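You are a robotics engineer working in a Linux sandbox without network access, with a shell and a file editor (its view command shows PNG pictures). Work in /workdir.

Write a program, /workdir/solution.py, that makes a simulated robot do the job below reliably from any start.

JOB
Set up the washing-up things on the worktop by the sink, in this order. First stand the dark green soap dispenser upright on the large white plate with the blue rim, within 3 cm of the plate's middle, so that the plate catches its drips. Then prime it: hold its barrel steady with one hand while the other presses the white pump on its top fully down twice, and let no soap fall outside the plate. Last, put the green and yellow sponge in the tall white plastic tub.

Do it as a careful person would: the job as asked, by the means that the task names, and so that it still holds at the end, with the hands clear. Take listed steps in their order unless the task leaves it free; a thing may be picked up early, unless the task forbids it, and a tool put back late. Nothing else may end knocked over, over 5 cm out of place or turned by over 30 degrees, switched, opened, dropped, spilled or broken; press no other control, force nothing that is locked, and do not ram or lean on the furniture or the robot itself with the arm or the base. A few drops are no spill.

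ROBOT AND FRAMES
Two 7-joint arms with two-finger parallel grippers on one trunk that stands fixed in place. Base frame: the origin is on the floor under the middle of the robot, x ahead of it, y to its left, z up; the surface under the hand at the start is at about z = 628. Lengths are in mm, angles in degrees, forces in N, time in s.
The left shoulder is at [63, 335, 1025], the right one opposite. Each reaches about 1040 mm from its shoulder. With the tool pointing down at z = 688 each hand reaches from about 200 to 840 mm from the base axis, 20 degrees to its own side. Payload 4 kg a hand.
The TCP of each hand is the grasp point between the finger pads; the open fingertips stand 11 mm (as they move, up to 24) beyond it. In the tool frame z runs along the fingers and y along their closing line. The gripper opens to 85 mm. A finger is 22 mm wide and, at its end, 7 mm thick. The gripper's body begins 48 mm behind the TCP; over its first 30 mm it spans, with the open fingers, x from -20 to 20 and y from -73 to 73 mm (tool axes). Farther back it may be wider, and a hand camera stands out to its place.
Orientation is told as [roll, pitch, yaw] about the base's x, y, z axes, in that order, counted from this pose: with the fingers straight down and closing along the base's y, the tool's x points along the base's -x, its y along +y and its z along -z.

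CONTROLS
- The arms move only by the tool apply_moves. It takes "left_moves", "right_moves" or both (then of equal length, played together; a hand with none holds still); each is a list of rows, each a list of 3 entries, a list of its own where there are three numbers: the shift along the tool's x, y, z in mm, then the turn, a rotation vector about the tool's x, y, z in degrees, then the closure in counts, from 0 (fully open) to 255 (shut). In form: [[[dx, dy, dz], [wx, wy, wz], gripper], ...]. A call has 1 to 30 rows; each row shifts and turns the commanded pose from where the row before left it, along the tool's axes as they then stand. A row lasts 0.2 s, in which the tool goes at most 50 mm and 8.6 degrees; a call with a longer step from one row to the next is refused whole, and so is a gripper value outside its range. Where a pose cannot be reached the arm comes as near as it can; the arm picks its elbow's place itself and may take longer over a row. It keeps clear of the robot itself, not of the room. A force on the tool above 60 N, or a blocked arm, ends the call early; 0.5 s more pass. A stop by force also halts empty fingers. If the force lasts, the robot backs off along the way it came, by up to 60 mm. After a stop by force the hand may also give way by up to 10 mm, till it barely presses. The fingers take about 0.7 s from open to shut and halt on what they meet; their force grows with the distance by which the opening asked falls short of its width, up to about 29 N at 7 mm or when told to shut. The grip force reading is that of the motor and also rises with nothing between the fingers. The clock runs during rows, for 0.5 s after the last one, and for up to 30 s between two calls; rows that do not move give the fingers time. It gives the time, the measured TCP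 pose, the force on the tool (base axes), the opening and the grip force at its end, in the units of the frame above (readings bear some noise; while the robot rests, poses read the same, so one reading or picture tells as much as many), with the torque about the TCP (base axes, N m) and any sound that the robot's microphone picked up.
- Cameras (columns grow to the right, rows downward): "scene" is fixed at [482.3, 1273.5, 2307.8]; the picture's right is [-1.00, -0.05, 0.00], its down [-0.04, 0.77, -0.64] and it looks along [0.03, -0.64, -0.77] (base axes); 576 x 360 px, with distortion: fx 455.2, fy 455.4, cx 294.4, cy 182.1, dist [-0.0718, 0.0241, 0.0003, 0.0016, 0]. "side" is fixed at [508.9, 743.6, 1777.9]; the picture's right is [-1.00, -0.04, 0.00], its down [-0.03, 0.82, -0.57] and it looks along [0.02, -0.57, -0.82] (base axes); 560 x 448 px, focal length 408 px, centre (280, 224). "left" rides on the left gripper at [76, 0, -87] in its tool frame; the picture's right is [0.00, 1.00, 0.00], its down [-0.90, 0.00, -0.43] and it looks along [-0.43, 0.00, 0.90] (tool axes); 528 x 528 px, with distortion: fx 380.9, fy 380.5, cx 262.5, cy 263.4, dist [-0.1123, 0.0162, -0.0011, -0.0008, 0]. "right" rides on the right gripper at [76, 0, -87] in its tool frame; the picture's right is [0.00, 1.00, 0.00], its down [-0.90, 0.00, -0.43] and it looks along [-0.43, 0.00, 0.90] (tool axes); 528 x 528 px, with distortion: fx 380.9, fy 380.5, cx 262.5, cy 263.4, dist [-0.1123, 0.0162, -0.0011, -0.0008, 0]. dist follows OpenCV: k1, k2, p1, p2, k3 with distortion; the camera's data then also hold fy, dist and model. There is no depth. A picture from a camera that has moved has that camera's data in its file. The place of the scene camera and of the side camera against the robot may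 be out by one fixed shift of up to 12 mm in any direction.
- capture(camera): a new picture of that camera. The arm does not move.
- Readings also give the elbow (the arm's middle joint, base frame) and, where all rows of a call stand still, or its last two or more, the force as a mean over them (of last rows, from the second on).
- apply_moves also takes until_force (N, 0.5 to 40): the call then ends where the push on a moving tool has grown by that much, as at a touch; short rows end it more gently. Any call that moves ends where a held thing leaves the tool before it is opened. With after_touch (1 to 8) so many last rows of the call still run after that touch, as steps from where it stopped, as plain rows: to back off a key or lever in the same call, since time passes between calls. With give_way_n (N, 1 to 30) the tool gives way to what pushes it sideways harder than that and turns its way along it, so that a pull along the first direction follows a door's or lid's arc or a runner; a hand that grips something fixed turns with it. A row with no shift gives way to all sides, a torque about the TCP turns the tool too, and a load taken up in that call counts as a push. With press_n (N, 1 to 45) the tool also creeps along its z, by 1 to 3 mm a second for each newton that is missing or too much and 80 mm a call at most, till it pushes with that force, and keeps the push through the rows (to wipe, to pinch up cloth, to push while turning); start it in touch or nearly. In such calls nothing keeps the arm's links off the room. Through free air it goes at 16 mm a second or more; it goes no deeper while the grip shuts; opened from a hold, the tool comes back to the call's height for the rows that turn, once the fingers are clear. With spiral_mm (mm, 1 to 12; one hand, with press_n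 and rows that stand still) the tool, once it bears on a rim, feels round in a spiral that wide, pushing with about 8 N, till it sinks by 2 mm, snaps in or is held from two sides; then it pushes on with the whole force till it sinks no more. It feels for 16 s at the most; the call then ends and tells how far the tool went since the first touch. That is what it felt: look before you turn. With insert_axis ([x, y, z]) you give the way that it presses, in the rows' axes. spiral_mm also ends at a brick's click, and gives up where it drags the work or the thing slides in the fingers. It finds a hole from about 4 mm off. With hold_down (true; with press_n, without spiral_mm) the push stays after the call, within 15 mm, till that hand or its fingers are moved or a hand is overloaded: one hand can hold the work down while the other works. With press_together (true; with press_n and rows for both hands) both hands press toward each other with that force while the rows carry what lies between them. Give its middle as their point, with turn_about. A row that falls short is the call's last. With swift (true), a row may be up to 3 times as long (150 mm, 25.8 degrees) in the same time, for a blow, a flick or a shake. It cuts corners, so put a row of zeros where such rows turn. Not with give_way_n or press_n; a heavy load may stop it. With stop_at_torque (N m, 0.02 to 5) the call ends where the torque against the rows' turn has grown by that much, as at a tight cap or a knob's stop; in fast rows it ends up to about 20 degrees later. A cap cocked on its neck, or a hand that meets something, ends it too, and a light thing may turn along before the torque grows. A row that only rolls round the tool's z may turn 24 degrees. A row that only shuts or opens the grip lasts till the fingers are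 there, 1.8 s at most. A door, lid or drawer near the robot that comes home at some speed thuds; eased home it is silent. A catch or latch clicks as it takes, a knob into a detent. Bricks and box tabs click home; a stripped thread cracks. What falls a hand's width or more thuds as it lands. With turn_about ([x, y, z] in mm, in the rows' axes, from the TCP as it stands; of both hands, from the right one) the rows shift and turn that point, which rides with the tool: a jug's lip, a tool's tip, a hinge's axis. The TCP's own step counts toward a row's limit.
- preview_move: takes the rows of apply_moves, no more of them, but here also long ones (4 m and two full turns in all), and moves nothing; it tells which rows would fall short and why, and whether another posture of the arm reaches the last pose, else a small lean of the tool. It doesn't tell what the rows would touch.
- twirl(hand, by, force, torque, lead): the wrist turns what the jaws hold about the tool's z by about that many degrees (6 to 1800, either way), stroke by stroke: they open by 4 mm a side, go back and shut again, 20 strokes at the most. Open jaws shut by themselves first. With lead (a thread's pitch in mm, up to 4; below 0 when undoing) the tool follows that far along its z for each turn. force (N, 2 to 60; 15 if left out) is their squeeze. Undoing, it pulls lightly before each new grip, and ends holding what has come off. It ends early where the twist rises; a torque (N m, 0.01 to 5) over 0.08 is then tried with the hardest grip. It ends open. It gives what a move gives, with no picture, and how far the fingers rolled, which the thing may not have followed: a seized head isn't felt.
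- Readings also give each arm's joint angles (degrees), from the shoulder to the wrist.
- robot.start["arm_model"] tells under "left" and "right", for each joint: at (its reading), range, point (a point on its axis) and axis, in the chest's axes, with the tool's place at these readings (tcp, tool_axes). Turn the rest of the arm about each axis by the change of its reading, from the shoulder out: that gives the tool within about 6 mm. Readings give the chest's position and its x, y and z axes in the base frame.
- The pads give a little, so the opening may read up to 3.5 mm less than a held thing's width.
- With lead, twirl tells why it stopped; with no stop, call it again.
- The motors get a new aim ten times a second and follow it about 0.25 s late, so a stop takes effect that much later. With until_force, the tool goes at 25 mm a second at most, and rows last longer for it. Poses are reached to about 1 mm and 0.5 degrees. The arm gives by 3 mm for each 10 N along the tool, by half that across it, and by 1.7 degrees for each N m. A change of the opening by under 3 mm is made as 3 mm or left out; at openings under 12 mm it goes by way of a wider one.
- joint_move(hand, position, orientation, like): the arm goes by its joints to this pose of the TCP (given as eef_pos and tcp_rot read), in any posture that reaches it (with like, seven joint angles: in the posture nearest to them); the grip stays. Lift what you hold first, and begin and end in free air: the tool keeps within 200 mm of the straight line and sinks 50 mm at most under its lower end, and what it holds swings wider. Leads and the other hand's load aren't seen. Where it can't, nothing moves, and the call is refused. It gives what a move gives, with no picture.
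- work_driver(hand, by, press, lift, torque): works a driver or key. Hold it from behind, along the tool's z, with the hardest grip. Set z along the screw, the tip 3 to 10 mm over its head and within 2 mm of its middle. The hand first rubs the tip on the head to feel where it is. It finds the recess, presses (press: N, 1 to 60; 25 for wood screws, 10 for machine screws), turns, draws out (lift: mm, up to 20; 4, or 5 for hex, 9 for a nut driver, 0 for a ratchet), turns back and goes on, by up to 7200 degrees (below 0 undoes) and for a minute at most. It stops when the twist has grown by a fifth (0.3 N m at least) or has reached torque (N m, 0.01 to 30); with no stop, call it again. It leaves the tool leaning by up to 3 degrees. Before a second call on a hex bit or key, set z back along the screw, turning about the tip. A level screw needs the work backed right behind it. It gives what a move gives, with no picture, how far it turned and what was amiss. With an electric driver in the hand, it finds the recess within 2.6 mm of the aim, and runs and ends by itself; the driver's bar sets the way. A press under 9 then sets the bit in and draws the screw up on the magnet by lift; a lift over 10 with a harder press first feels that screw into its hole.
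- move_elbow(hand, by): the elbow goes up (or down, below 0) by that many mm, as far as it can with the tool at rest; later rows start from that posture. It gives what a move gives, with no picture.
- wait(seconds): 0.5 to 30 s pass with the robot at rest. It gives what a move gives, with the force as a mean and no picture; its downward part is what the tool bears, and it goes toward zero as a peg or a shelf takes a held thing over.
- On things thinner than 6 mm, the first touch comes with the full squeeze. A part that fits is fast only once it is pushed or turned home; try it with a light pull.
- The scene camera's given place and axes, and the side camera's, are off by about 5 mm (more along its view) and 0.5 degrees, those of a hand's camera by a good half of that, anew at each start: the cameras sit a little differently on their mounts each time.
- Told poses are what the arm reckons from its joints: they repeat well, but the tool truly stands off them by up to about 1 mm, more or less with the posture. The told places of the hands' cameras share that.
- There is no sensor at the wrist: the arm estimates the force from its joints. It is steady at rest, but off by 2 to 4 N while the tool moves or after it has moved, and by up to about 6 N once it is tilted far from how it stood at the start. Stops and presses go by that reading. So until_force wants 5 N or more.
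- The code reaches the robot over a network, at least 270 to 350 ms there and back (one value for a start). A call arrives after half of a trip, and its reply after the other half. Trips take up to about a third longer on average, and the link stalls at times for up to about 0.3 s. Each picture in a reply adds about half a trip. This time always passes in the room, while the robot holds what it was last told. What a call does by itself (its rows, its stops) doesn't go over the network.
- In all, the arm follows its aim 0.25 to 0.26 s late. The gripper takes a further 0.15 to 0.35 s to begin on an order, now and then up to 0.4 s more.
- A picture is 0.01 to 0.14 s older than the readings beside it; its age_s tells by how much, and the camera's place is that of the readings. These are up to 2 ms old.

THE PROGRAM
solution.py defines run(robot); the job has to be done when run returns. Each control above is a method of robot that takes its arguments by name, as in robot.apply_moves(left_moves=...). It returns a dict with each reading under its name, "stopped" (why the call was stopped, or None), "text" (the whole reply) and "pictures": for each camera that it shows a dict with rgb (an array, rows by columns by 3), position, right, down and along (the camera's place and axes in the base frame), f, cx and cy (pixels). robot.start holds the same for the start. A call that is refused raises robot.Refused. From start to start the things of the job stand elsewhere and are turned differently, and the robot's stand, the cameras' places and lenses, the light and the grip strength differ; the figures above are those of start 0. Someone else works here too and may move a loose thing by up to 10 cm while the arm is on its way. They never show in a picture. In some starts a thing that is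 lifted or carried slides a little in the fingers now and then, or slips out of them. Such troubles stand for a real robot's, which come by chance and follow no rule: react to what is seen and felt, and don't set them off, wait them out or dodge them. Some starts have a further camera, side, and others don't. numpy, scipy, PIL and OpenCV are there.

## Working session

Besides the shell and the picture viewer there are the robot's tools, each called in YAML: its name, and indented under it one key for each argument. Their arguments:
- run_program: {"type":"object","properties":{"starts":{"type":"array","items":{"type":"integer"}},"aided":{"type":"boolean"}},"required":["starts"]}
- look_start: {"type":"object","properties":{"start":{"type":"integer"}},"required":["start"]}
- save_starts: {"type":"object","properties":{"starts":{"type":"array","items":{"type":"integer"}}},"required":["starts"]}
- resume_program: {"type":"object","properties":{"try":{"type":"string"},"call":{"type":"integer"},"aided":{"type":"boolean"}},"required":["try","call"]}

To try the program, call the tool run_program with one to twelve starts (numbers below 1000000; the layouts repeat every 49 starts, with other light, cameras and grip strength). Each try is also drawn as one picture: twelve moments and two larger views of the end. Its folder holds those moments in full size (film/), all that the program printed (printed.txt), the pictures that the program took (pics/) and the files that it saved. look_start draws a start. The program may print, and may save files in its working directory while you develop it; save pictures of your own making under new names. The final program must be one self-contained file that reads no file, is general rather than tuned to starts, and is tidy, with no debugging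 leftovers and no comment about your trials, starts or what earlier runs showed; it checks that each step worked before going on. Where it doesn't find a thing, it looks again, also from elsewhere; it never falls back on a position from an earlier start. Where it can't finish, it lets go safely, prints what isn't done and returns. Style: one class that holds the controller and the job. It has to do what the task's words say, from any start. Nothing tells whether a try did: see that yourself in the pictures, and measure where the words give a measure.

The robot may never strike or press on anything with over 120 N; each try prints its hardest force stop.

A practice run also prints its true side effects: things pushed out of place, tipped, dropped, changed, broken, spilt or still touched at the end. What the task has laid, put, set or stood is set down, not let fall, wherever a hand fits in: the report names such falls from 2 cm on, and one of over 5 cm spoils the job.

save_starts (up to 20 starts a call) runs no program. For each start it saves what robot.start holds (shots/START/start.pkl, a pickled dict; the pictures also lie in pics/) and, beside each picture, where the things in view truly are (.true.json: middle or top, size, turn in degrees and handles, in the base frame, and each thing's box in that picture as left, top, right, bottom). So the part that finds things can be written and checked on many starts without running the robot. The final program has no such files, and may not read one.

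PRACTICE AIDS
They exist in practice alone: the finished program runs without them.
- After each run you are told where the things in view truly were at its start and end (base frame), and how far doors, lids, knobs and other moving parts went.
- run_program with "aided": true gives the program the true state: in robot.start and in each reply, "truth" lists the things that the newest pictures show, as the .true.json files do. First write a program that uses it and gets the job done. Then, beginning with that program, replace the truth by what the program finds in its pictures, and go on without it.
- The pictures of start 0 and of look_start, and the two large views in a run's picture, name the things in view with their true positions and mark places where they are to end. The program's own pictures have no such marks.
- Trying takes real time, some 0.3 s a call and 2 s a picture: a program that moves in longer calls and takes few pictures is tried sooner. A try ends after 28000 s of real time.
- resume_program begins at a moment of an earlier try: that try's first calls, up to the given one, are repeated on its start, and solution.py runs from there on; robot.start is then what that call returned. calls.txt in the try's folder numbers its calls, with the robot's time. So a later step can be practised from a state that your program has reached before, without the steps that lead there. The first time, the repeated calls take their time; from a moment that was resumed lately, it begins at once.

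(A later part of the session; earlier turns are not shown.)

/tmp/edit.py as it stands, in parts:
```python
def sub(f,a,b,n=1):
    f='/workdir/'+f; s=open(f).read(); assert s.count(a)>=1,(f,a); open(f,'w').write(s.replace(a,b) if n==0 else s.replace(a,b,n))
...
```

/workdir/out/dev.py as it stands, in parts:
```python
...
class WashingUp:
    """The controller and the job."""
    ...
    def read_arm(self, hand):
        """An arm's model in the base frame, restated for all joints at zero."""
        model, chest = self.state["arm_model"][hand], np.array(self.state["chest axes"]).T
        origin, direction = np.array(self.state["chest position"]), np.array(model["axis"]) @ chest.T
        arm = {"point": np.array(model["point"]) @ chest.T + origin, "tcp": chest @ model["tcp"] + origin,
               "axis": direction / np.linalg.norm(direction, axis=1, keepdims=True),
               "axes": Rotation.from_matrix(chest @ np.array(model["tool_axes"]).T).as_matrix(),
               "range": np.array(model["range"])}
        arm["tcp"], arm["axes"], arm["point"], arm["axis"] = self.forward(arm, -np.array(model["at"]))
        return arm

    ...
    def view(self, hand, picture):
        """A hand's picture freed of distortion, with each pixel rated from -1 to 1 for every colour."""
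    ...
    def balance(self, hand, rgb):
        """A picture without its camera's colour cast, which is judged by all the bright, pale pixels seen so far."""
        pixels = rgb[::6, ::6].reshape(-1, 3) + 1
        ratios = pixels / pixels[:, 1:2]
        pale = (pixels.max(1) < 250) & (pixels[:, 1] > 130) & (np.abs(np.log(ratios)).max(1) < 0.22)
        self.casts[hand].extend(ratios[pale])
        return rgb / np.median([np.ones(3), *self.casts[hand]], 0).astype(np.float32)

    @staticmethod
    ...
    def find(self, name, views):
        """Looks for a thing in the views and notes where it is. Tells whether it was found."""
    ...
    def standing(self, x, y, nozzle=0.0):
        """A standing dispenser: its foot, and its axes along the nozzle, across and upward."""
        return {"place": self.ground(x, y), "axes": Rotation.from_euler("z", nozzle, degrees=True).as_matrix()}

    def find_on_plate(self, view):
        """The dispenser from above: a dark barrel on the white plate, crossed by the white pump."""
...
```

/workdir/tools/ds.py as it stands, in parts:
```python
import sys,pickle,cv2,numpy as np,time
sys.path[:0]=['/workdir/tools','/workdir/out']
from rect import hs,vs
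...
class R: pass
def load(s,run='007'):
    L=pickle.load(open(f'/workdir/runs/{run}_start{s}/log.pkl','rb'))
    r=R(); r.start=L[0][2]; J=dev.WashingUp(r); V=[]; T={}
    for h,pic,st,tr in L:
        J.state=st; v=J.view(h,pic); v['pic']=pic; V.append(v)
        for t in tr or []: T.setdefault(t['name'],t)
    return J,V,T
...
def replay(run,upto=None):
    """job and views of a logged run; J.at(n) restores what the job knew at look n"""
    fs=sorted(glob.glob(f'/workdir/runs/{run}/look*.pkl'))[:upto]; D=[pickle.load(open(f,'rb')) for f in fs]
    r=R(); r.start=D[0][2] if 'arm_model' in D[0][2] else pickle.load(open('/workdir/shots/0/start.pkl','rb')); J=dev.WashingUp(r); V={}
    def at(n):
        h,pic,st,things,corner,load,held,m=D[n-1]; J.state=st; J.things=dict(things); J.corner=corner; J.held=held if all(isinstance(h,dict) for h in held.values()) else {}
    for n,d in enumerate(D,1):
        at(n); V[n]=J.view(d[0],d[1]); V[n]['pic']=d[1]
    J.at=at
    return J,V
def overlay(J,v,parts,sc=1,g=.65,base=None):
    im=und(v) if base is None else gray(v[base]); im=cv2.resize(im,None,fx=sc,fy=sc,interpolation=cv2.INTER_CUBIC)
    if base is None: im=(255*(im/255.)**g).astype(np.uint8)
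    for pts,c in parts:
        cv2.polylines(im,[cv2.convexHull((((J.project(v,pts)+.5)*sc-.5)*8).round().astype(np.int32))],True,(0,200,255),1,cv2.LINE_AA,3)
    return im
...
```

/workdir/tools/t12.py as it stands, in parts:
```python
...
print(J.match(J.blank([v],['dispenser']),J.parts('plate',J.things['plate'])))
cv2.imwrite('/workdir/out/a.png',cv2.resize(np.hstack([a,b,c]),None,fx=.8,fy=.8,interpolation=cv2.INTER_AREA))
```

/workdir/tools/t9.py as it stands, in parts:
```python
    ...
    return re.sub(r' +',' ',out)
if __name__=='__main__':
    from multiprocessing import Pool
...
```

```bash
cd /workdir && cat src/45_find*; cat tools/build.sh
```

```text
    # ------------------------------------------------------------------ finding things

    def find_corner(self, views):
        """Notes where the wood ends: at the worktop's front edge and at the sink's left side."""
        def edge(places, others, order):
            points = np.stack(np.broadcast_arrays(places[:, None], others, WORKTOP), -1)[..., order]
            beside = 4 * np.eye(3)[order[0]]
            wood = [sum(self.sample(view, "wood", points + side * beside) for view in views) for side in (-1, 1)]
            step = ndimage.gaussian_filter1d((np.clip(wood[1], -1, 1) - np.clip(wood[0], -1, 1)).mean(1), 3)
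            return places[step.argmax()], step.max() > 0.8

        front, clear = edge(np.arange(100.0, 500), np.arange(-300.0, 500, 10), [0, 1, 2])
        side, also = edge(np.arange(-500.0, 350), front + np.arange(70.0, 450, 10), [1, 0, 2])
        if clear and also:
            self.corner = np.array([front, side])
            self.bags = list(np.add(BAGS, (front, side, 0, WORKTOP, WORKTOP)))
        return clear and also

    def ground(self, x, y):
        """The point of the worktop, the sink's ledge or the plate at which a thing would stand."""
        if "plate" in self.things and np.linalg.norm(self.things["plate"]["place"][:2] - (x, y)) < PLATE_RADIUS - 30:
            return np.array([x, y, WORKTOP + PLATE_FLOOR])
        return np.array([x, y, WORKTOP + LEDGE * np.clip((self.corner[1] - y + 30) / 20, 0, 1)])

    def parts(self, name, thing):
        """A thing's convex parts, each as points and a colour.

        The glass's middle, and the barrel's edges and lower part, take on the colour of what is around them.
        """
        if name in VESSELS:
            parts = [(self.turned(VESSELS[name][0]), VESSELS[name][1])]
            parts += [(self.turned([(18, 12), (29, 112)]), None)] * (name == "glass")
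        elif name == "sponge":
            parts = [(self.choices(*[(-0.5, 0.5)] * 3).T * SPONGE, "sponge")]
        else:
            tube = self.turned([(NOZZLE_RADIUS, 10), (NOZZLE_RADIUS, NOZZLE_LENGTH)])[::3, ::-1] + [0, 0, NOZZLE_HEIGHT]
            parts = [(self.turned(BARREL), None if thing["axes"][2, 2] > 0.7 else "bottle"),
                     (self.turned([(34, 55), (34, 85), (12, 110)]), "bottle"), (self.turned(COLLAR), "bottle"),
                     (self.turned(STEM), "white"), (self.turned(HEAD), "white"), (tube, "white")]
        return [(thing["place"] + points @ thing.get("axes", np.eye(3)).T, colour) for points, colour in parts]

    def find(self, name, views):
        """Looks for a thing in the views and notes where it is. Tells whether it was found."""
        if name in VESSELS:
            thing = self.find_vessel(name, views)
        else:
            thing = self.find_sponge(views) if name == "sponge" else self.find_dispenser(views)
        if thing:
            self.things[name] = thing
        return bool(thing)

    def find_vessel(self, name, views):
        """A round thing. The farther from where it was last seen, the better it has to match."""
        def thing(x, y):
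            return {"place": np.array([x, y, WORKTOP + LEDGE * (name == "bowl")])}

        outline, colour = VESSELS[name]
        views = self.blank(views, {"plate", "dispenser", "sponge", "tub"} - {name})
        if name == "glass":
            views = [self.masked(view, self.over_wood(view)) for view in views]
        region = self.corner + np.array(LEDGE_AREA if name == "bowl" else WORK_AREA)
        last = [self.things[name]["place"][:2]] if name in self.things else []
        found, to_beat = None, 0.36 if name == "glass" else 0.55
        for seeds in (last, self.seeds(views, colour, region, WORKTOP + outline[-1][1] / 3, outline[-1][0])):
            score, best = self.fit(views, lambda x, y: self.parts(name, thing(x, y)), seeds, (10, 10))
            if last and best is not None:
                score -= min(np.linalg.norm(best - last[0]) / 1000, 0.17)
            if score > to_beat:
                found, to_beat = thing(*best), score
        return found

    def standing(self, x, y, nozzle=0.0):
        """A standing dispenser: its foot, and its axes along the nozzle, across and upward."""
        return {"place": self.ground(x, y), "axes": Rotation.from_euler("z", nozzle, degrees=True).as_matrix()}

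    def find_on_plate(self, view):
        """The dispenser from above: a dark barrel on the white plate, crossed by the white pump."""
        def model(*guess):
            return [(points, "background" if colour == "white" else "dark")
                    for points, colour in self.parts("dispenser", self.standing(*guess))]

        middle = self.things["plate"]["place"][:2]
        seeds = self.seeds([view], "dark", (middle - 45, middle + 45), WORKTOP + 80, 40)
        best = self.fit([view], lambda x, y: model(x, y)[:-1], seeds, (6, 6))[1]
        if best is None:
            return None
        score, best = self.fit([view], model, [(*best, nozzle) for nozzle in range(-180, 180, 6)], (2, 2, 6))
        return score > 0.5 and self.standing(*best)

    def lying(self, x, y, heading, roll=0.0, pitch=0.0, rise=0.0):
        """A dispenser on its side, from the middle of its barrel and the heading of its pump."""
        axes = Rotation.from_euler("zyz", (roll, 90 - pitch, heading), degrees=True).as_matrix()
        return {"place": self.ground(x, y) + (0, 0, BARREL[1][0] + rise) - 50 * axes[:, 2], "axes": axes}

    def fit_dispenser(self, views, posed, seeds, steps):
        """The dispenser's best match in one kind of pose: first without its nozzle, then with it."""
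        def model(*guess):
            return self.parts("dispenser", posed(*guess))

        score, best = self.fit(views, lambda *guess: model(*guess)[:-1], seeds, 4 * np.array(steps))
        if score < 0.2:
            return score, None
        return self.fit(views, model, [(*best, nozzle) for nozzle in range(-180, 180, 6)], (*steps, 6))

    def find_dispenser(self, views):
        """The dispenser, standing or, once it has been handled, perhaps fallen over."""
        region = self.corner + np.array([(WORK_AREA[0][0], LEDGE_AREA[0][1]), WORK_AREA[1]])
        seeds = self.seeds(views, "bottle", region, WORKTOP + 85, 36)
        score, best = self.fit_dispenser(views, self.standing, seeds, (2, 2))
        if self.fetched and score < 0.62:
            spots = self.seeds(views, "bottle", region, WORKTOP + 45, 45)[:40]
            seeds = [(*spot, heading) for spot in spots for heading in range(0, 360, 30)]
            if self.fallen():
                foot, axis = self.things["dispenser"]["place"], self.things["dispenser"]["axes"][:, 2]
                seeds.append((*(foot + 50 * axis)[:2], np.degrees(np.arctan2(*axis[1::-1]))))
            fallen, pose = self.fit_dispenser(views, self.lying, seeds, (2, 2, 4))
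            if fallen > max(score, 0.38):
                if np.linalg.norm(self.things["plate"]["place"][:2] - pose[:2]) < PLATE_RADIUS + 30:
                    pose = self.fit(views, lambda *guess: self.parts("dispenser", self.lying(*guess)),
                                    [(*pose, 0, 0)], (4, 4, 3, 6, 6, 8))[1]
                return pose is not None and self.lying(*pose)
        return score > 0.47 and self.standing(*best)

    def find_sponge(self, views):
        """The sponge, resting on any of its sides: its middle, and its axes along its length, width and thickness."""
        def thing(x, y, heading):
            axes = np.insert(self.level(np.array([heading, heading + 90.0])), upward, (0, 0, 1), 0).T
            return {"place": self.ground(x, y) + (0, 0, SPONGE[upward] / 2), "axes": axes}

        views, found, to_beat = self.blank(views, ["dispenser"]), None, 0.55
        for upward in (2, 1, 0):
            spots = self.seeds(views, "sponge", self.corner + np.array(WORK_AREA), WORKTOP + SPONGE[upward] / 2, 20)
            seeds = [(*spot, heading) for spot in spots for heading in (0, 45, 90, 135)]
            score, best = self.fit(views, lambda *guess: self.parts("sponge", thing(*guess)), seeds, (8, 8, 12))
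            if score > to_beat:
                found, to_beat = thing(*best), score
        return found

    def find_clutter(self, views):
        """Covers whatever else lies low on the worktop with posts."""
        x, y = self.choices(*(np.arange(low, high, 5.0) for low, high in zip(*(self.corner + np.array(WORK_AREA)))))
        points = np.stack([x, y, np.full(len(x), WORKTOP + 18)], -1)
        wood = np.array([self.sample(view, "wood", points) for view in self.blank(views, self.things)])
        taken = (wood.min(0) < -0.5) & (wood.max(0) < 0.5) & (y > self.corner[1] + 15) & (x > self.corner[0] + 15)
        taken = ndimage.binary_opening(taken.reshape(len(set(x)), -1), np.ones((3, 3))).ravel()
        points, self.clutter = points[taken, :2], []
        while len(points) and len(self.clutter) < 30:
            near = np.linalg.norm(points[:, None] - points, axis=-1) < 24
            group = near[near.sum(1).argmax()]
            middle = points[group].mean(0)
            radius = np.linalg.norm(points[group] - middle, axis=1).max() + 4
            self.clutter.append((*middle, radius, WORKTOP, WORKTOP + 40))
            points = points[~group]
#!/bin/bash
cd /workdir; cat src/*.py $1 > ${2:-solution.py}
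```

```bash
cd /workdir && tools/build.sh "" out/dev.py && md5sum solution.py && cat > tools/t15.py <<'E'
import sys,json,glob,os; sys.path.insert(0,'/workdir/tools')
from ds import *
from PIL import Image
def left_views(run, wanted=None):
    r=R(); r.start=pickle.load(open('/workdir/shots/0/start.pkl','rb')); J=dev.WashingUp(r)
    J.hidden=lambda view: np.zeros((600,600),bool)
    J.calibrate=lambda *a: None
    J.corner=np.array([-1000.,-1000.])
    for f in sorted(glob.glob(f'/workdir/runs/{run}/pics/*_left.png')):
        pic=json.load(open(f[:-3]+'json')); pic['rgb']=np.array(Image.open(f).convert('RGB'))
        v=J.view('left',pic); v['pic']=pic
        yield J,os.path.basename(f)[:3],v
if __name__=='__main__':
    rows=[]
    for J,n,v in left_views('030_start1037'):
        if n not in ('056','066','239','241','171'): continue
        f0=J.fit; S=[]
        def fit(*a):
            r=f0(*a); S.append((round(r[0],2),r[1])); return r
        J.fit=fit
        J.things.pop('plate',None)
        p=v['pic']; e=np.array(p['position']); a=np.array(p['along'])
        J.corner=(e+a*(e[2]-dev.WORKTOP)/-a[2])[:2]-(200,400)
        ok=J.find('plate',[v]); print(n,ok,J.things.get('plate'),S); S.clear()
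        if ok:
            t=J.find_on_plate(v); print('   ',t and t['place'],S)
            best=S[-1][1]
            parts=J.parts('dispenser',J.standing(*best)) if best is not None and len(best)==3 else []
            rows.append(np.vstack([overlay(J,v,parts)[100:350,170:420],overlay(J,v,parts,base='dark')[100:350,170:420]]))
        J.fit=f0
    cv2.imwrite('/workdir/out/a.png',cv2.resize(np.hstack(rows),None,fx=1.5,fy=1.5))
E
python tools/t15.py
```

```text
f9e0719c357ca54bbaa94d216b01d460  solution.py
056 True {'place': array([526.8, 428.3, 810. ])} [(0.0, None), (np.float64(0.63), array([526.8, 428.3]))]
    [523.7 427.2 818. ] [(np.float64(0.53), array([523.7, 427.6])), (np.float64(0.54), array([523.7, 427.2,  32.7]))]Traceback (most recent call last):
  File "/workdir/tools/t15.py", line 29, in <module>
    rows.append(np.vstack([overlay(J,v,parts)[100:350,170:420],overlay(J,v,parts,base='dark')[100:350,170:420]]))
                           ~~~~~~~^^^^^^^^^^^
  File "/workdir/tools/ds.py", line 32, in overlay
    im=und(v) if base is None else gray(v[base]); im=cv2.resize(im,None,fx=sc,fy=sc,interpolation=cv2.INTER_CUBIC)
       ~~~^^^
  File "/workdir/tools/ds.py", line 17, in und
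    g=cv2.initUndistortRectifyMap(K,p['dist'],None,dev.PINHOLE,(600,600),cv2.CV_32FC1)
cv2.error: OpenCV(4.12.0) :-1: error: (-5:Bad argument) in function 'initUndistortRectifyMap'
> Overload resolution failed:
>  - distCoeffs is not a numpy array, neither a scalar
>  - Expected Ptr<cv::UMat> for argument 'distCoeffs'
```

```bash
cd /workdir && sed -i "s/pic\['rgb'\]=np.array(Image.open(f).convert('RGB'))/pic['rgb']=np.array(Image.open(f).convert('RGB')); pic['dist']=np.array(pic['dist'],float)/" tools/t15.py && python tools/t15.py
```

```text
056 True {'place': array([526.8, 428.3, 810. ])} [(0.0, None), (np.float64(0.63), array([526.8, 428.3]))]
    [523.7 427.2 818. ] [(np.float64(0.53), array([523.7, 427.6])), (np.float64(0.54), array([523.7, 427.2,  32.7]))]
066 True {'place': array([527.2, 427.5, 810. ])} [(0.0, None), (np.float64(0.57), array([527.2, 427.5]))]
    False [(np.float64(0.47), array([524.1, 427.9])), (np.float64(0.49), array([524.1, 426.8,  34.1]))]
171 True {'place': array([811. , 139.5, 810. ])} [(0.0, None), (np.float64(0.56), array([811. , 139.5]))]
    None [(0.0, None)]
239 True {'place': array([526.6, 427.8, 810. ])} [(0.0, None), (np.float64(0.79), array([526.6, 427.8]))]
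    [522.2 426.8 818. ] [(np.float64(0.72), array([522.6, 427. ])), (np.float64(0.77), array([522.2, 426.8,  51.9]))]
241 True {'place': array([527.3, 427.7, 810. ])} [(0.0, None), (np.float64(0.77), array([527.3, 427.7]))]
    [521.9 426.9 818. ] [(np.float64(0.64), array([521.7, 426.7])), (np.float64(0.68), array([521.9, 426.9,  51.9]))]
```

View /workdir/out/a.png

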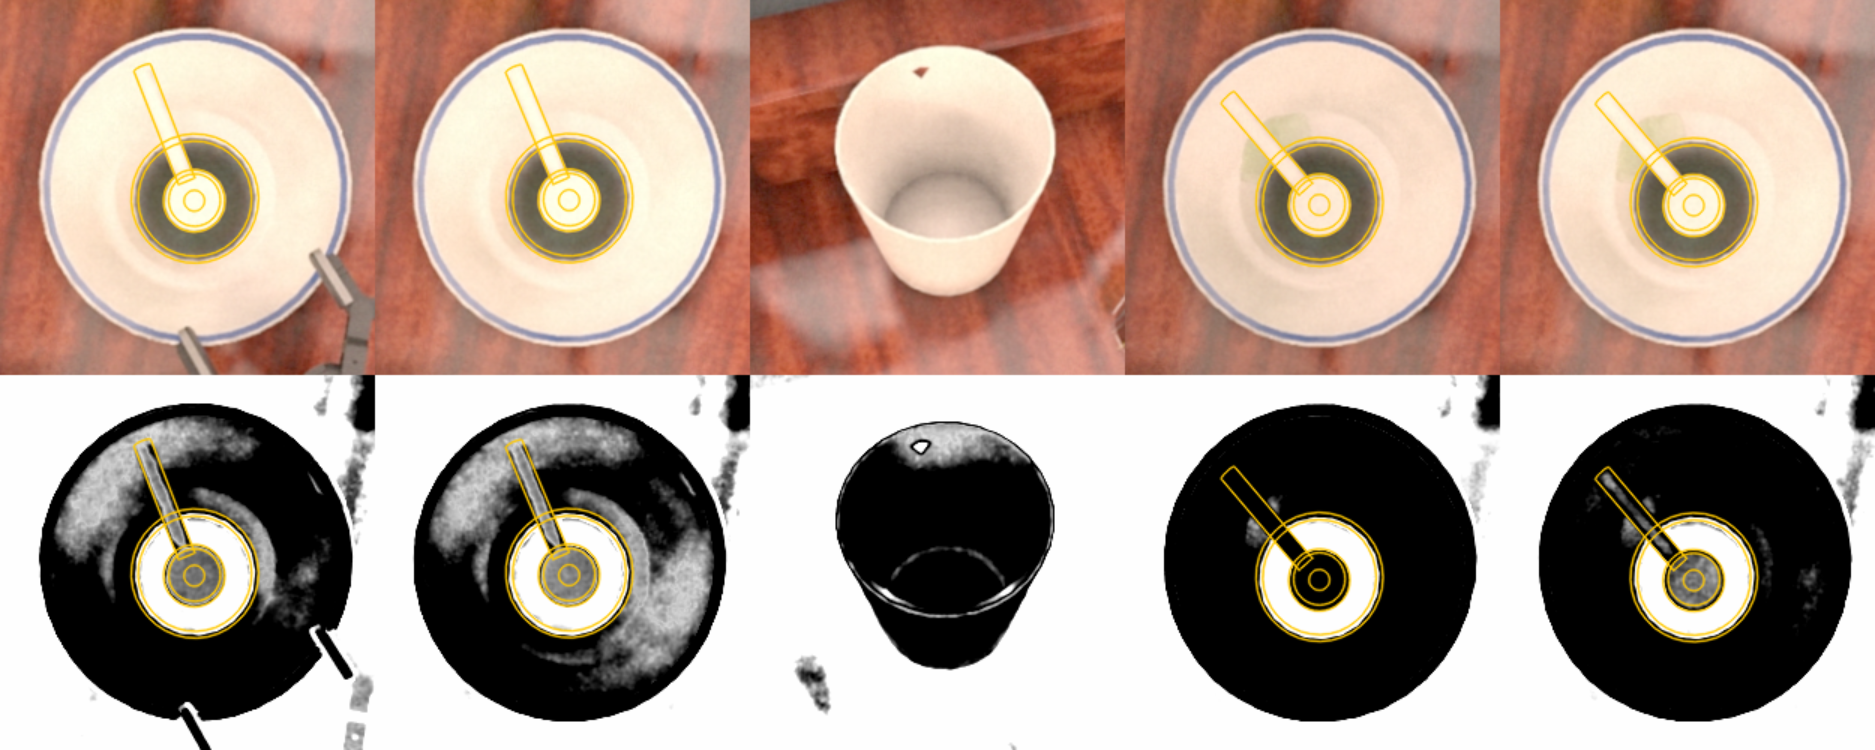

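```bash
cd /workdir && ls runs/030_start1037/pics/*_left.png | tail -8; tail -12 runs/030_start1037/calls.txt; sed -i "s/('056','066','239','241','171')/('056','066','232','233','234','235','236','237','238','239','241')/" tools/t15.py && python tools/t15.py; python - <<'E'
from PIL import Image; import numpy as np
for n in ('056','066','239','241'):
    a=np.array(Image.open(f'/workdir/runs/030_start1037/pics/{n}_left.png').convert('RGB')).astype(int)
    print(n, a[125:135,205:215].mean((0,1)), a[255:265,235:245].mean((0,1)), a[190:200,258:268].mean((0,1)))
E
```

```text
runs/030_start1037/pics/210_left.png
runs/030_start1037/pics/215_left.png
runs/030_start1037/pics/218_left.png
runs/030_start1037/pics/219_left.png
runs/030_start1037/pics/227_left.png
runs/030_start1037/pics/230_left.png
runs/030_start1037/pics/239_left.png
runs/030_start1037/pics/241_left.png
192 399.3 s joint_move
193 399.6 s capture
194 401.3 s apply_moves
195 402.3 s apply_moves
196 405.4 s joint_move
197 408.8 s joint_move
198 412.2 s joint_move
199 415.6 s joint_move
200 418.6 s joint_move
201 418.9 s capture
202 420.7 s joint_move
203 421.0 s capture
056 True {'place': array([526.8, 428.3, 810. ])} [(0.0, None), (np.float64(0.63), array([526.8, 428.3]))]
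    [523.7 427.2 818. ] [(np.float64(0.53), array([523.7, 427.6])), (np.float64(0.54), array([523.7, 427.2,  32.7]))]
066 True {'place': array([527.2, 427.5, 810. ])} [(0.0, None), (np.float64(0.57), array([527.2, 427.5]))]
    False [(np.float64(0.47), array([524.1, 427.9])), (np.float64(0.49), array([524.1, 426.8,  34.1]))]
239 True {'place': array([526.6, 427.8, 810. ])} [(0.0, None), (np.float64(0.79), array([526.6, 427.8]))]
    [522.2 426.8 818. ] [(np.float64(0.72), array([522.6, 427. ])), (np.float64(0.77), array([522.2, 426.8,  51.9]))]
241 True {'place': array([527.3, 427.7, 810. ])} [(0.0, None), (np.float64(0.77), array([527.3, 427.7]))]
    [521.9 426.9 818. ] [(np.float64(0.64), array([521.7, 426.7])), (np.float64(0.68), array([521.9, 426.9,  51.9]))]
056 [253.95 249.51 214.96] [243.53 205.14 172.32] [254.36 254.18 223.36]
066 [254.21 248.3  213.22] [252.86 216.05 182.22] [253.67 253.6  220.92]
239 [251.96 211.94 182.  ] [221.11 185.64 155.97] [253.9  223.63 193.38]
241 [253.92 231.64 198.45] [240.62 201.58 170.15] [253.5  241.44 207.91]
```

```bash
cd /workdir && sed -i "s/('056','066','232','233','234','235','236','237','238','239','241')/('051','056','066','230','239')/" tools/t15.py && python tools/t15.py; sed -n 30,56p runs/030_start1037/calls.txt; ls runs | awk -F_ '{print $1}' | uniq -c | tail -14; ls tools; du -sh runs; nproc
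```

```text
051 True {'place': array([527.3, 428.6, 810. ])} [(0.0, None), (np.float64(0.58), array([527.3, 428.6]))]
    [524.  426.9 818. ] [(np.float64(0.64), array([524. , 426.8])), (np.float64(0.69), array([524. , 426.9,  33.9]))]
056 True {'place': array([526.8, 428.3, 810. ])} [(0.0, None), (np.float64(0.63), array([526.8, 428.3]))]
    [523.7 427.2 818. ] [(np.float64(0.53), array([523.7, 427.6])), (np.float64(0.54), array([523.7, 427.2,  32.7]))]
066 True {'place': array([527.2, 427.5, 810. ])} [(0.0, None), (np.float64(0.57), array([527.2, 427.5]))]
    False [(np.float64(0.47), array([524.1, 427.9])), (np.float64(0.49), array([524.1, 426.8,  34.1]))]
230 False None [(0.0, None), (np.float64(0.53), array([779.9, 111.3]))]
239 True {'place': array([526.6, 427.8, 810. ])} [(0.0, None), (np.float64(0.79), array([526.6, 427.8]))]
    [522.2 426.8 818. ] [(np.float64(0.72), array([522.6, 427. ])), (np.float64(0.77), array([522.2, 426.8,  51.9]))]
30 81.4 s apply_moves
31 81.7 s capture
32 86.0 s apply_moves
33 87.4 s apply_moves
34 87.7 s capture
35 88.5 s capture
36 92.5 s apply_moves
37 95.1 s apply_moves
38 96.8 s apply_moves
39 97.1 s capture
40 99.0 s apply_moves
41 101.2 s apply_moves
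42 102.3 s joint_move
43 102.6 s capture
44 104.4 s apply_moves
45 105.4 s apply_moves
46 108.4 s joint_move
47 111.6 s joint_move
48 114.8 s joint_move
49 117.7 s joint_move
50 118.0 s capture
51 121.9 s joint_move
52 124.9 s joint_move
53 125.2 s capture
54 127.1 s joint_move
55 127.4 s capture
56 131.9 s joint_move
      1 017
      1 018
      1 019
      1 020
     12 021
      5 022
     12 023
     12 024
      8 025
     12 026
      1 027
     12 028
     12 029
     12 030
base.py
build.sh
crop.py
cs.py
dbg.py
dbg_sp.py
drift.py
ds.py
e.py
e1.py
e2.py
e3.py
edit.py
end.py
fake.py
gl.py
lay.py
lk.py
mont.py
mp.py
off.py
rect.py
reg.py
sl.py
summ.py
sv.py
sv2.py
t1.py
t10.py
t11.py
t12.py
t13.py
t14.py
t15.py
t193.py
t2.py
t3.py
t4.py
t5.py
t52.py
t6.py
t7.py
t8.py
t9.py
tlie.py
tlie2.py
tly.py
tr.sh
v1.py
v2.py
v3.py
v4.py
v5.py
v6.py
x_lie.py
x_sag.py
x_slip.py
5.2G	runs
2
```

View /workdir/out/a.png

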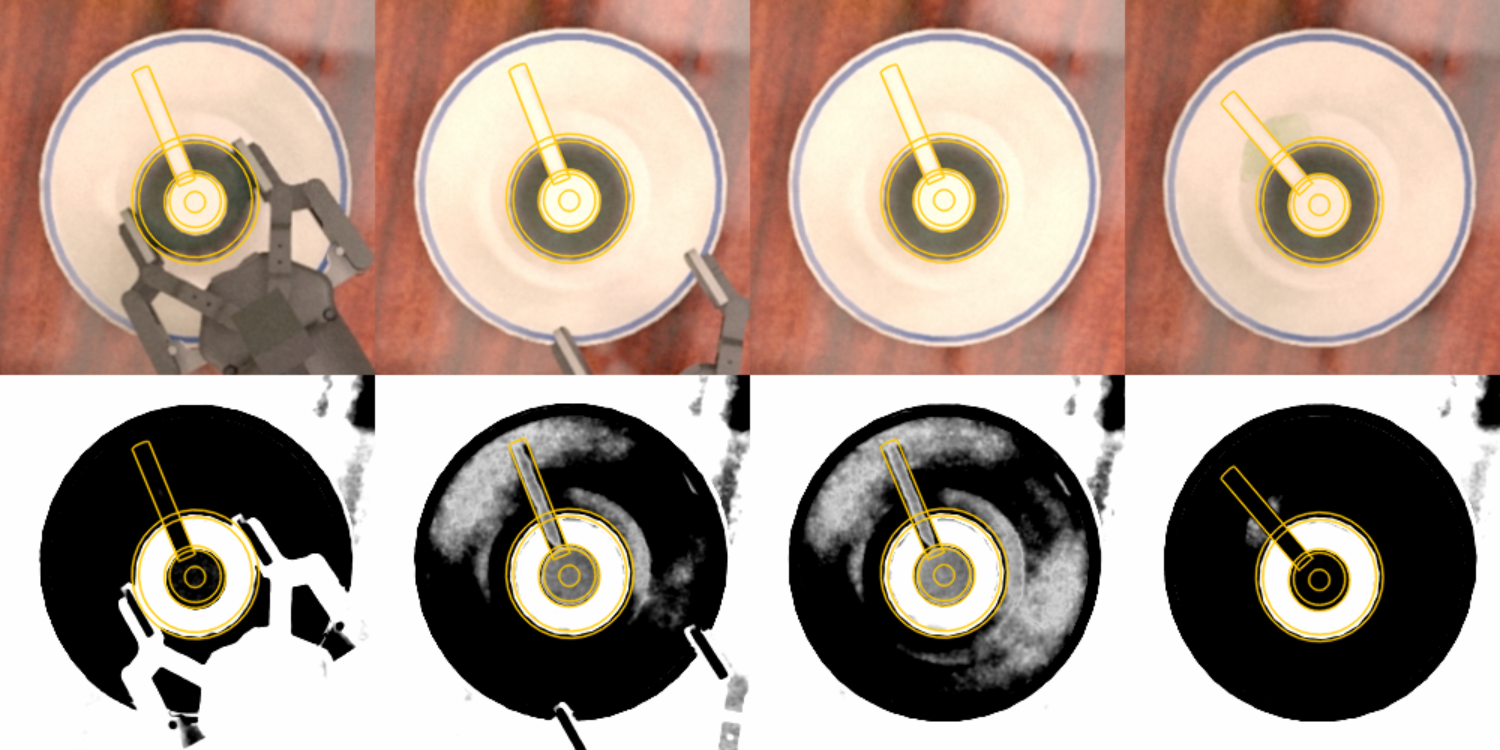

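```bash
cd /workdir && paste <(grep capture runs/030_start1037/calls.txt) <(ls runs/030_start1037/pics | grep png | grep -v ^000) | tail -14; grep -c capture runs/030_start1037/calls.txt; ls runs/030_start1037/pics | grep png | grep -v ^000 | wc -l; sed -n 176,203p runs/030_start1037/calls.txt; python - <<'E'
from PIL import Image
import glob
fs=sorted(glob.glob('/workdir/runs/030_start1037/pics/2*.png'))[-8:]
print(fs)
o=Image.new('RGB',(4*400,800))
for i,f in enumerate(fs): o.paste(Image.open(f).convert('RGB').resize((400,400)),(400*(i%4),400*(i//4)))
o.save('/workdir/out/b.png')
E
```

```text
157 316.8 s capture	189_left.png
159 320.1 s capture	192_left.png
161 325.1 s capture	194_left.png
165 336.5 s capture	199_right.png
167 339.9 s capture	201_right.png
171 350.0 s capture	205_left.png
175 361.6 s capture	210_left.png
180 369.7 s capture	215_left.png
182 375.7 s capture	218_left.png
183 376.4 s capture	219_left.png
191 395.4 s capture	227_left.png
193 399.6 s capture	230_left.png
201 418.9 s capture	239_left.png
203 421.0 s capture	241_left.png
52
52
176 363.9 s apply_moves
177 366.3 s apply_moves
178 367.9 s apply_moves
179 369.4 s apply_moves
180 369.7 s capture
181 375.4 s apply_moves
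182 375.7 s capture
183 376.4 s capture
184 379.5 s apply_moves
185 382.3 s apply_moves
186 384.9 s apply_moves
187 386.3 s apply_moves
188 390.1 s apply_moves
189 392.1 s apply_moves
190 395.1 s joint_move
191 395.4 s capture
192 399.3 s joint_move
193 399.6 s capture
194 401.3 s apply_moves
195 402.3 s apply_moves
196 405.4 s joint_move
197 408.8 s joint_move
198 412.2 s joint_move
199 415.6 s joint_move
200 418.6 s joint_move
201 418.9 s capture
202 420.7 s joint_move
203 421.0 s capture
['/workdir/runs/030_start1037/pics/210_left.png', '/workdir/runs/030_start1037/pics/215_left.png', '/workdir/runs/030_start1037/pics/218_left.png', '/workdir/runs/030_start1037/pics/219_left.png', '/workdir/runs/030_start1037/pics/227_left.png', '/workdir/runs/030_start1037/pics/230_left.png', '/workdir/runs/030_start1037/pics/239_left.png', '/workdir/runs/030_start1037/pics/241_left.png']
```

View /workdir/out/b.png

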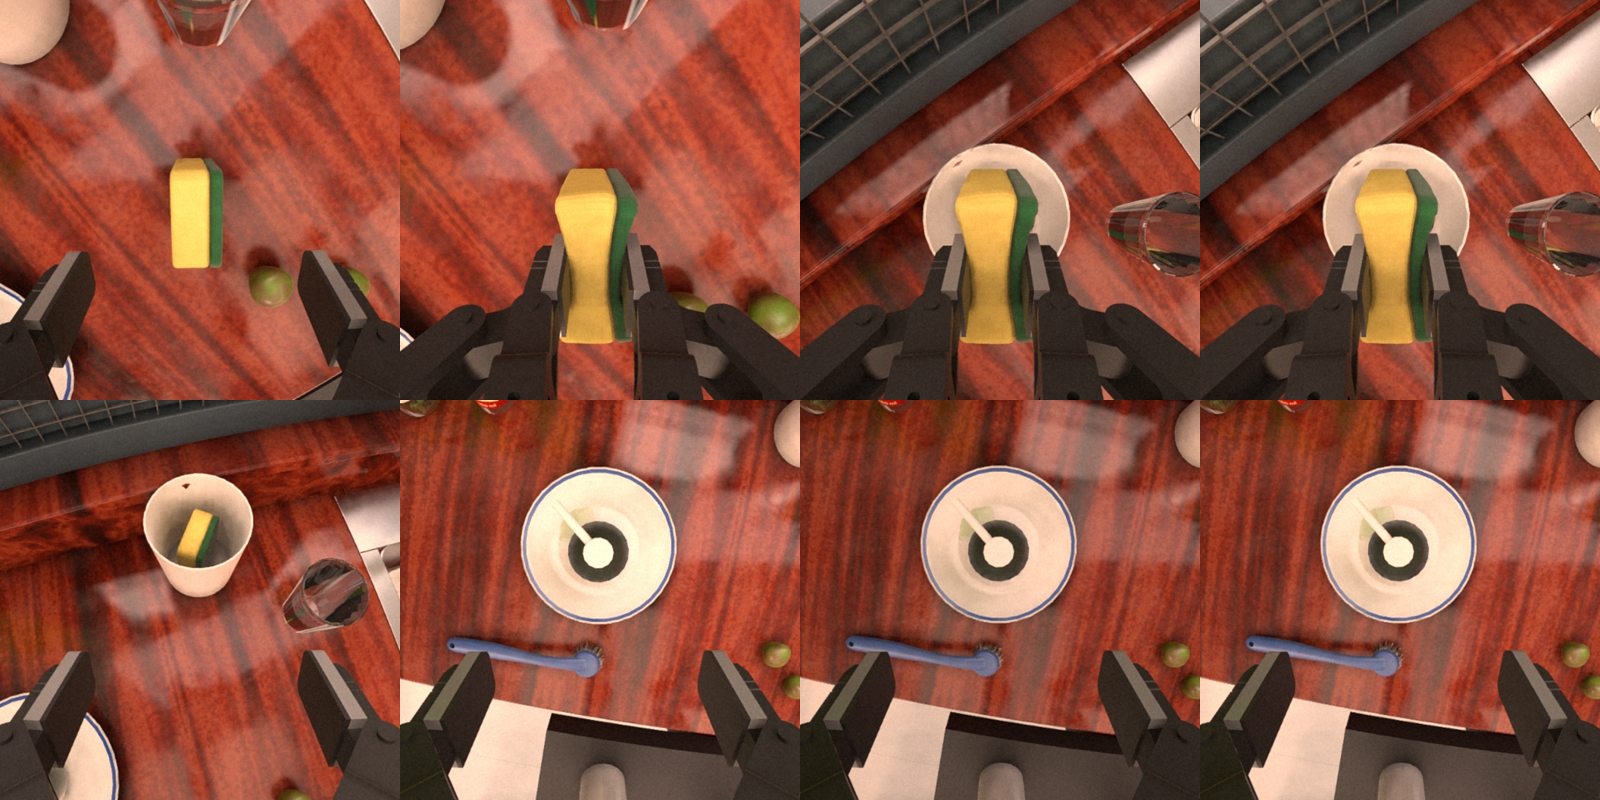

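```bash
cd /workdir && cp out/dev.py out/dev_old.py && cd tools && cat edit.py && cat > e.py <<'E'
from edit import *
sub('40_see','''        """A picture without its camera's colour cast, which is judged by all the bright, pale pixels seen so far."""
''','''        """A picture without its camera's colour cast, which is judged by all the bright, pale pixels seen so far.

        A channel that is overexposed counts as no dimmer than the others.
        """
''')
sub('40_see','''        return rgb / np.median([np.ones(3), *self.casts[hand]], 0).astype(np.float32)
''','''        even = rgb / np.median([np.ones(3), *self.casts[hand]], 0).astype(np.float32)
        return even + np.clip((rgb - 244) / 8, 0, 1) * (even.max(-1, keepdims=True) - even)
''')
E
ls ../src; for r in 021 023 024 025 026 028 029; do echo $r $(ls -d ../runs/${r}_* | wc -l) $(ls ../runs/${r}_*/trace.txt 2>/dev/null | wc -l); done; cat dbg.py; head -40 $(ls ../runs/028_*/trace.txt | head -1)
```

```text
def sub(f,a,b,n=1):
    f='/workdir/'+f; s=open(f).read(); assert s.count(a)>=1,(f,a); open(f,'w').write(s.replace(a,b) if n==0 else s.replace(a,b,n))
def between(f,a,b,new):
    f='/workdir/'+f; s=open(f).read(); i=s.index(a); j=s.index(b,i) if b else len(s); open(f,'w').write(s[:i]+new+s[j:])
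00_head.py
10_kin.py
20_room.py
30_move.py
40_see.py
45_find.py
50_job.py
021 12 12
023 12 12
024 12 12
025 8 8
026 12 0
028 12 12
029 12 12


class Logged(WashingUp):
    def __init__(self, robot):
        super().__init__(robot)
        self.trace = open("trace.txt", "w")
        self.n = 0
        np.set_printoptions(precision=1, suppress=True, linewidth=200)

    def say(self, *a):
        print(*a, file=self.trace, flush=True)

    def call(self, control, **arguments):
        import sys
        stopped = super().call(control, **arguments)
        hand = arguments.get("hand") or ("right" if "right_moves" in arguments else "left")
        f = sys._getframe(1); names = []
        while f and len(names) < 3:
            names.append(f.f_code.co_name); f = f.f_back
        d = self.state
        self.say(d["time"], "/".join(names[::-1]), hand[0], self.pose(hand), "F", d[hand + "_wrist_force"], "g", d[hand + "_finger_gap"],
                 d[hand + "_grip_force"], "q", np.round(self.joints(hand)).astype(int), stopped or "",
                 " ".join(l for l in d["text"].splitlines() if "sound" in l.lower() or "heard" in l.lower()))
        return stopped

    def view(self, hand, picture):
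        import pickle
        self.n += 1
        pickle.dump((hand, picture, {k: v for k, v in self.state.items() if k != "pictures"}, self.things, self.corner, None, self.held,
                     {h: MOUNTS[self.mount_score[h].argmax()] for h in HANDS}), open(f"look{self.n:02d}.pkl", "wb"))
        self.say("look", self.n, hand)
        return super().view(hand, picture)

    def fit(self, *a):
        r = super().fit(*a)
        self.scores = [*getattr(self, "scores", []), round(float(r[0]), 2)]
        return r

    def find(self, name, views):
        self.scores = []
        found = super().find(name, views)
        t = self.things.get(name, {})
        self.say("  find", name, found, t.get("place"), self.scores,
                 (round(np.degrees(np.arctan2(*t["axes"][1::-1, 0]))), t["axes"][2]) if "axes" in t else "")
        return found


    def find_on_plate(self, view):
        t = super().find_on_plate(view)
        self.say("  on plate", t and (t["place"], self.scores[-1], round(np.degrees(np.arctan2(*t["axes"][1::-1, 0])))))
        return t


    def recover(self):
        import sys, traceback
        tb = sys.exc_info()[2]
        self.say("RECOVER", sys.exc_info()[1], "/".join(f.name for f in traceback.extract_tb(tb)[1:]))
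        super().recover()

    def check_hold(self, hand):
        good = super().check_hold(hand)
        h = self.held[hand]
        self.say("  slip", h["slip"], round(self.match([self.last_view[hand]], self.parts(h["name"], self.things[h["name"]])[:5]), 2), "hang", round(self.hang(hand), 1), good)
        return good


def run(robot):
    Logged(robot).run()
look 1 left
look 2 right
4.8 survey/go_to/travel l [ 420.5  179.9 1164.9 -119.7   -7.6] F [-0.3, 1.6, 0.9] g 85.3 0.1 q [  8   6 -23  80  10  88  88]  
9.2 survey/go_to/travel l [ 426.7  155.8 1174.4  -58.3    7.1] F [1.0, 2.1, -1.5] g 85.3 0.0 q [ 20   2 -16  84  15  80  22]  
13.6 survey/go_to/travel l [ 430.   130.1 1190.    -0.    28. ] F [1.3, 1.5, -2.5] g 85.3 0.1 q [ 22  -2 -18  88  18  72 -43]  
look 3 left
18.0 survey/go_to/travel l [ 473.3  363.4 1190.6    0.    28. ] F [1.5, 2.5, 0.3] g 85.3 0.0 q [-3 -6  4 92 -3 66  7]  
look 4 left
22.1 survey/go_to/travel l [ 527.2  315.1 1134.7   10.6   36.6] F [0.1, 1.7, 0.4] g 85.3 0.0 q [  4   0 -11 102  27  50 -36]  
25.3 survey/go_to/travel l [ 543.3  142.4 1100.3    0.1   49.9] F [2.9, 2.5, -0.6] g 85.3 0.0 q [ 30   4  -8 113  59  34 -80]  
look 5 left
30.0 survey/go_to/travel r [ 485.9 -576.7 1091.  -108.2   10. ] F [-0.2, 1.5, -0.4] g 85.3 0.1 q [ -3   7  27  97   3  51 -83]  
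33.4 survey/go_to/travel r [ 592.6 -522.5 1097.9  -48.4   45.9] F [1.7, -1.9, 0.7] g 85.3 0.0 q [ -5   6  15 115   4   6 -47]  
36.5 survey/go_to/travel r [ 602.6 -357.  1039.8   -0.3   64. ] F [2.3, -0.5, 1.1] g 85.3 0.1 q [ -5  12   1 134  10 -30  -6]  
look 6 right
40.6 survey/go_to/travel r [ 592.9 -136.9 1039.9    9.9   64.2] F [1.9, 0.5, 0.2] g 85.3 0.0 q [ 31  16   2 129 -33 -32  20]  
look 7 right
  find plate True [683.5 387.1 810. ] [0.92] 
  find dispenser True [ 801.4 -205.6  814. ] [0.75, 0.74] (26, array([0., 0., 1.]))
  find tub True [804.9  70.4 810. ] [0.79] 
  find sponge True [454.9 272.2 826. ] [0.8, 0.51, 0.53] (123, array([0., 0., 1.]))
  find glass True [699.3  58.3 810. ] [0.49] 
  find bowl True [ 819.2 -329.1  814. ] [0.79] 
50.0 look_at/go_to/travel l [ 615.1  306.5 1120.8   15.5   32.9] F [1.0, 1.9, 0.0] g 85.3 0.1 q [ 12  15  -4  85  29  58 -39]  
53.0 look_at/go_to/travel l [ 633.1  382.8 1146.7    4.8   15.1] F [1.0, 2.0, -2.1] g 85.3 0.1 q [-5 26  0 57  0 82  1]  
look 8 left
  find plate True [684.1 387.5 810. ] [0.93] 
  on plate None
57.7 stand_dispenser/grip_barrel/travel r [ 727.2 -198.1  877.5   -5.7   70. ] F [1.9, 1.3, 0.6] g 85.3 0.1 q [ 24  51   1 114 -32 -57   8]  
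look 9 right
  find dispenser True [ 805.2 -206.2  814. ] [0.84, 0.84] (0, array([0., 0., 1.]))
62.3 stand_dispenser/grip_barrel/slide r [ 800.8 -206.5  878.5   -6.3   70. ] F [1.7, -0.2, 0.6] g 85.3 0.1 q [ 21  55   3 100 -32 -46  12]  
64.3 grip_barrel/take_hold/set_gap r [ 800.5 -205.8  878.8   -6.2   70. ] F [2.1, -0.2, 0.7] g 73.1 26.2 q [ 21  54   3 100 -32 -46  12]  
66.4 stand_dispenser/lift_dispenser/slide r [ 800.8 -205.5  894.4   -6.2   70. ] F [1.6, 0.0, -4.7] g 73.1 25.6 q [ 21  53   4 100 -33 -45  13]  
look 10 right
  slip [0.6 1.8 0.2] 0.87 hang 64.9 True
71.7 lower_onto_plate/carry/slide r [ 716.8 -119.2  902.1    1.7   69.8] F [1.7, -1.0, -2.7] g 73.1 25.8 q [ 29  48   0 112 -32 -53  11]  
73.7 lower_onto_plate/carry/slide r [631.1 -30.9 907.9  10.4  69.6] F [1.7, -0.6, -4.8] g 73.1 25.9 q [ 37  46  -5 120 -35 -59  12]  
75.7 lower_onto_plate/carry/slide r [570.3  60.1 919.1  18.   69.1] F [1.2, 0.9, -3.1] g 73.1 25.7 q [ 47  44  -7 119 -40 -59  16]  
77.6 lower_onto_plate/carry/slide r [598.4 168.3 938.   22.9  69.4] F [0.4, 0.1, -3.9] g 73.1 25.7 q [ 50  47  -7 101 -46 -47  28]  
```

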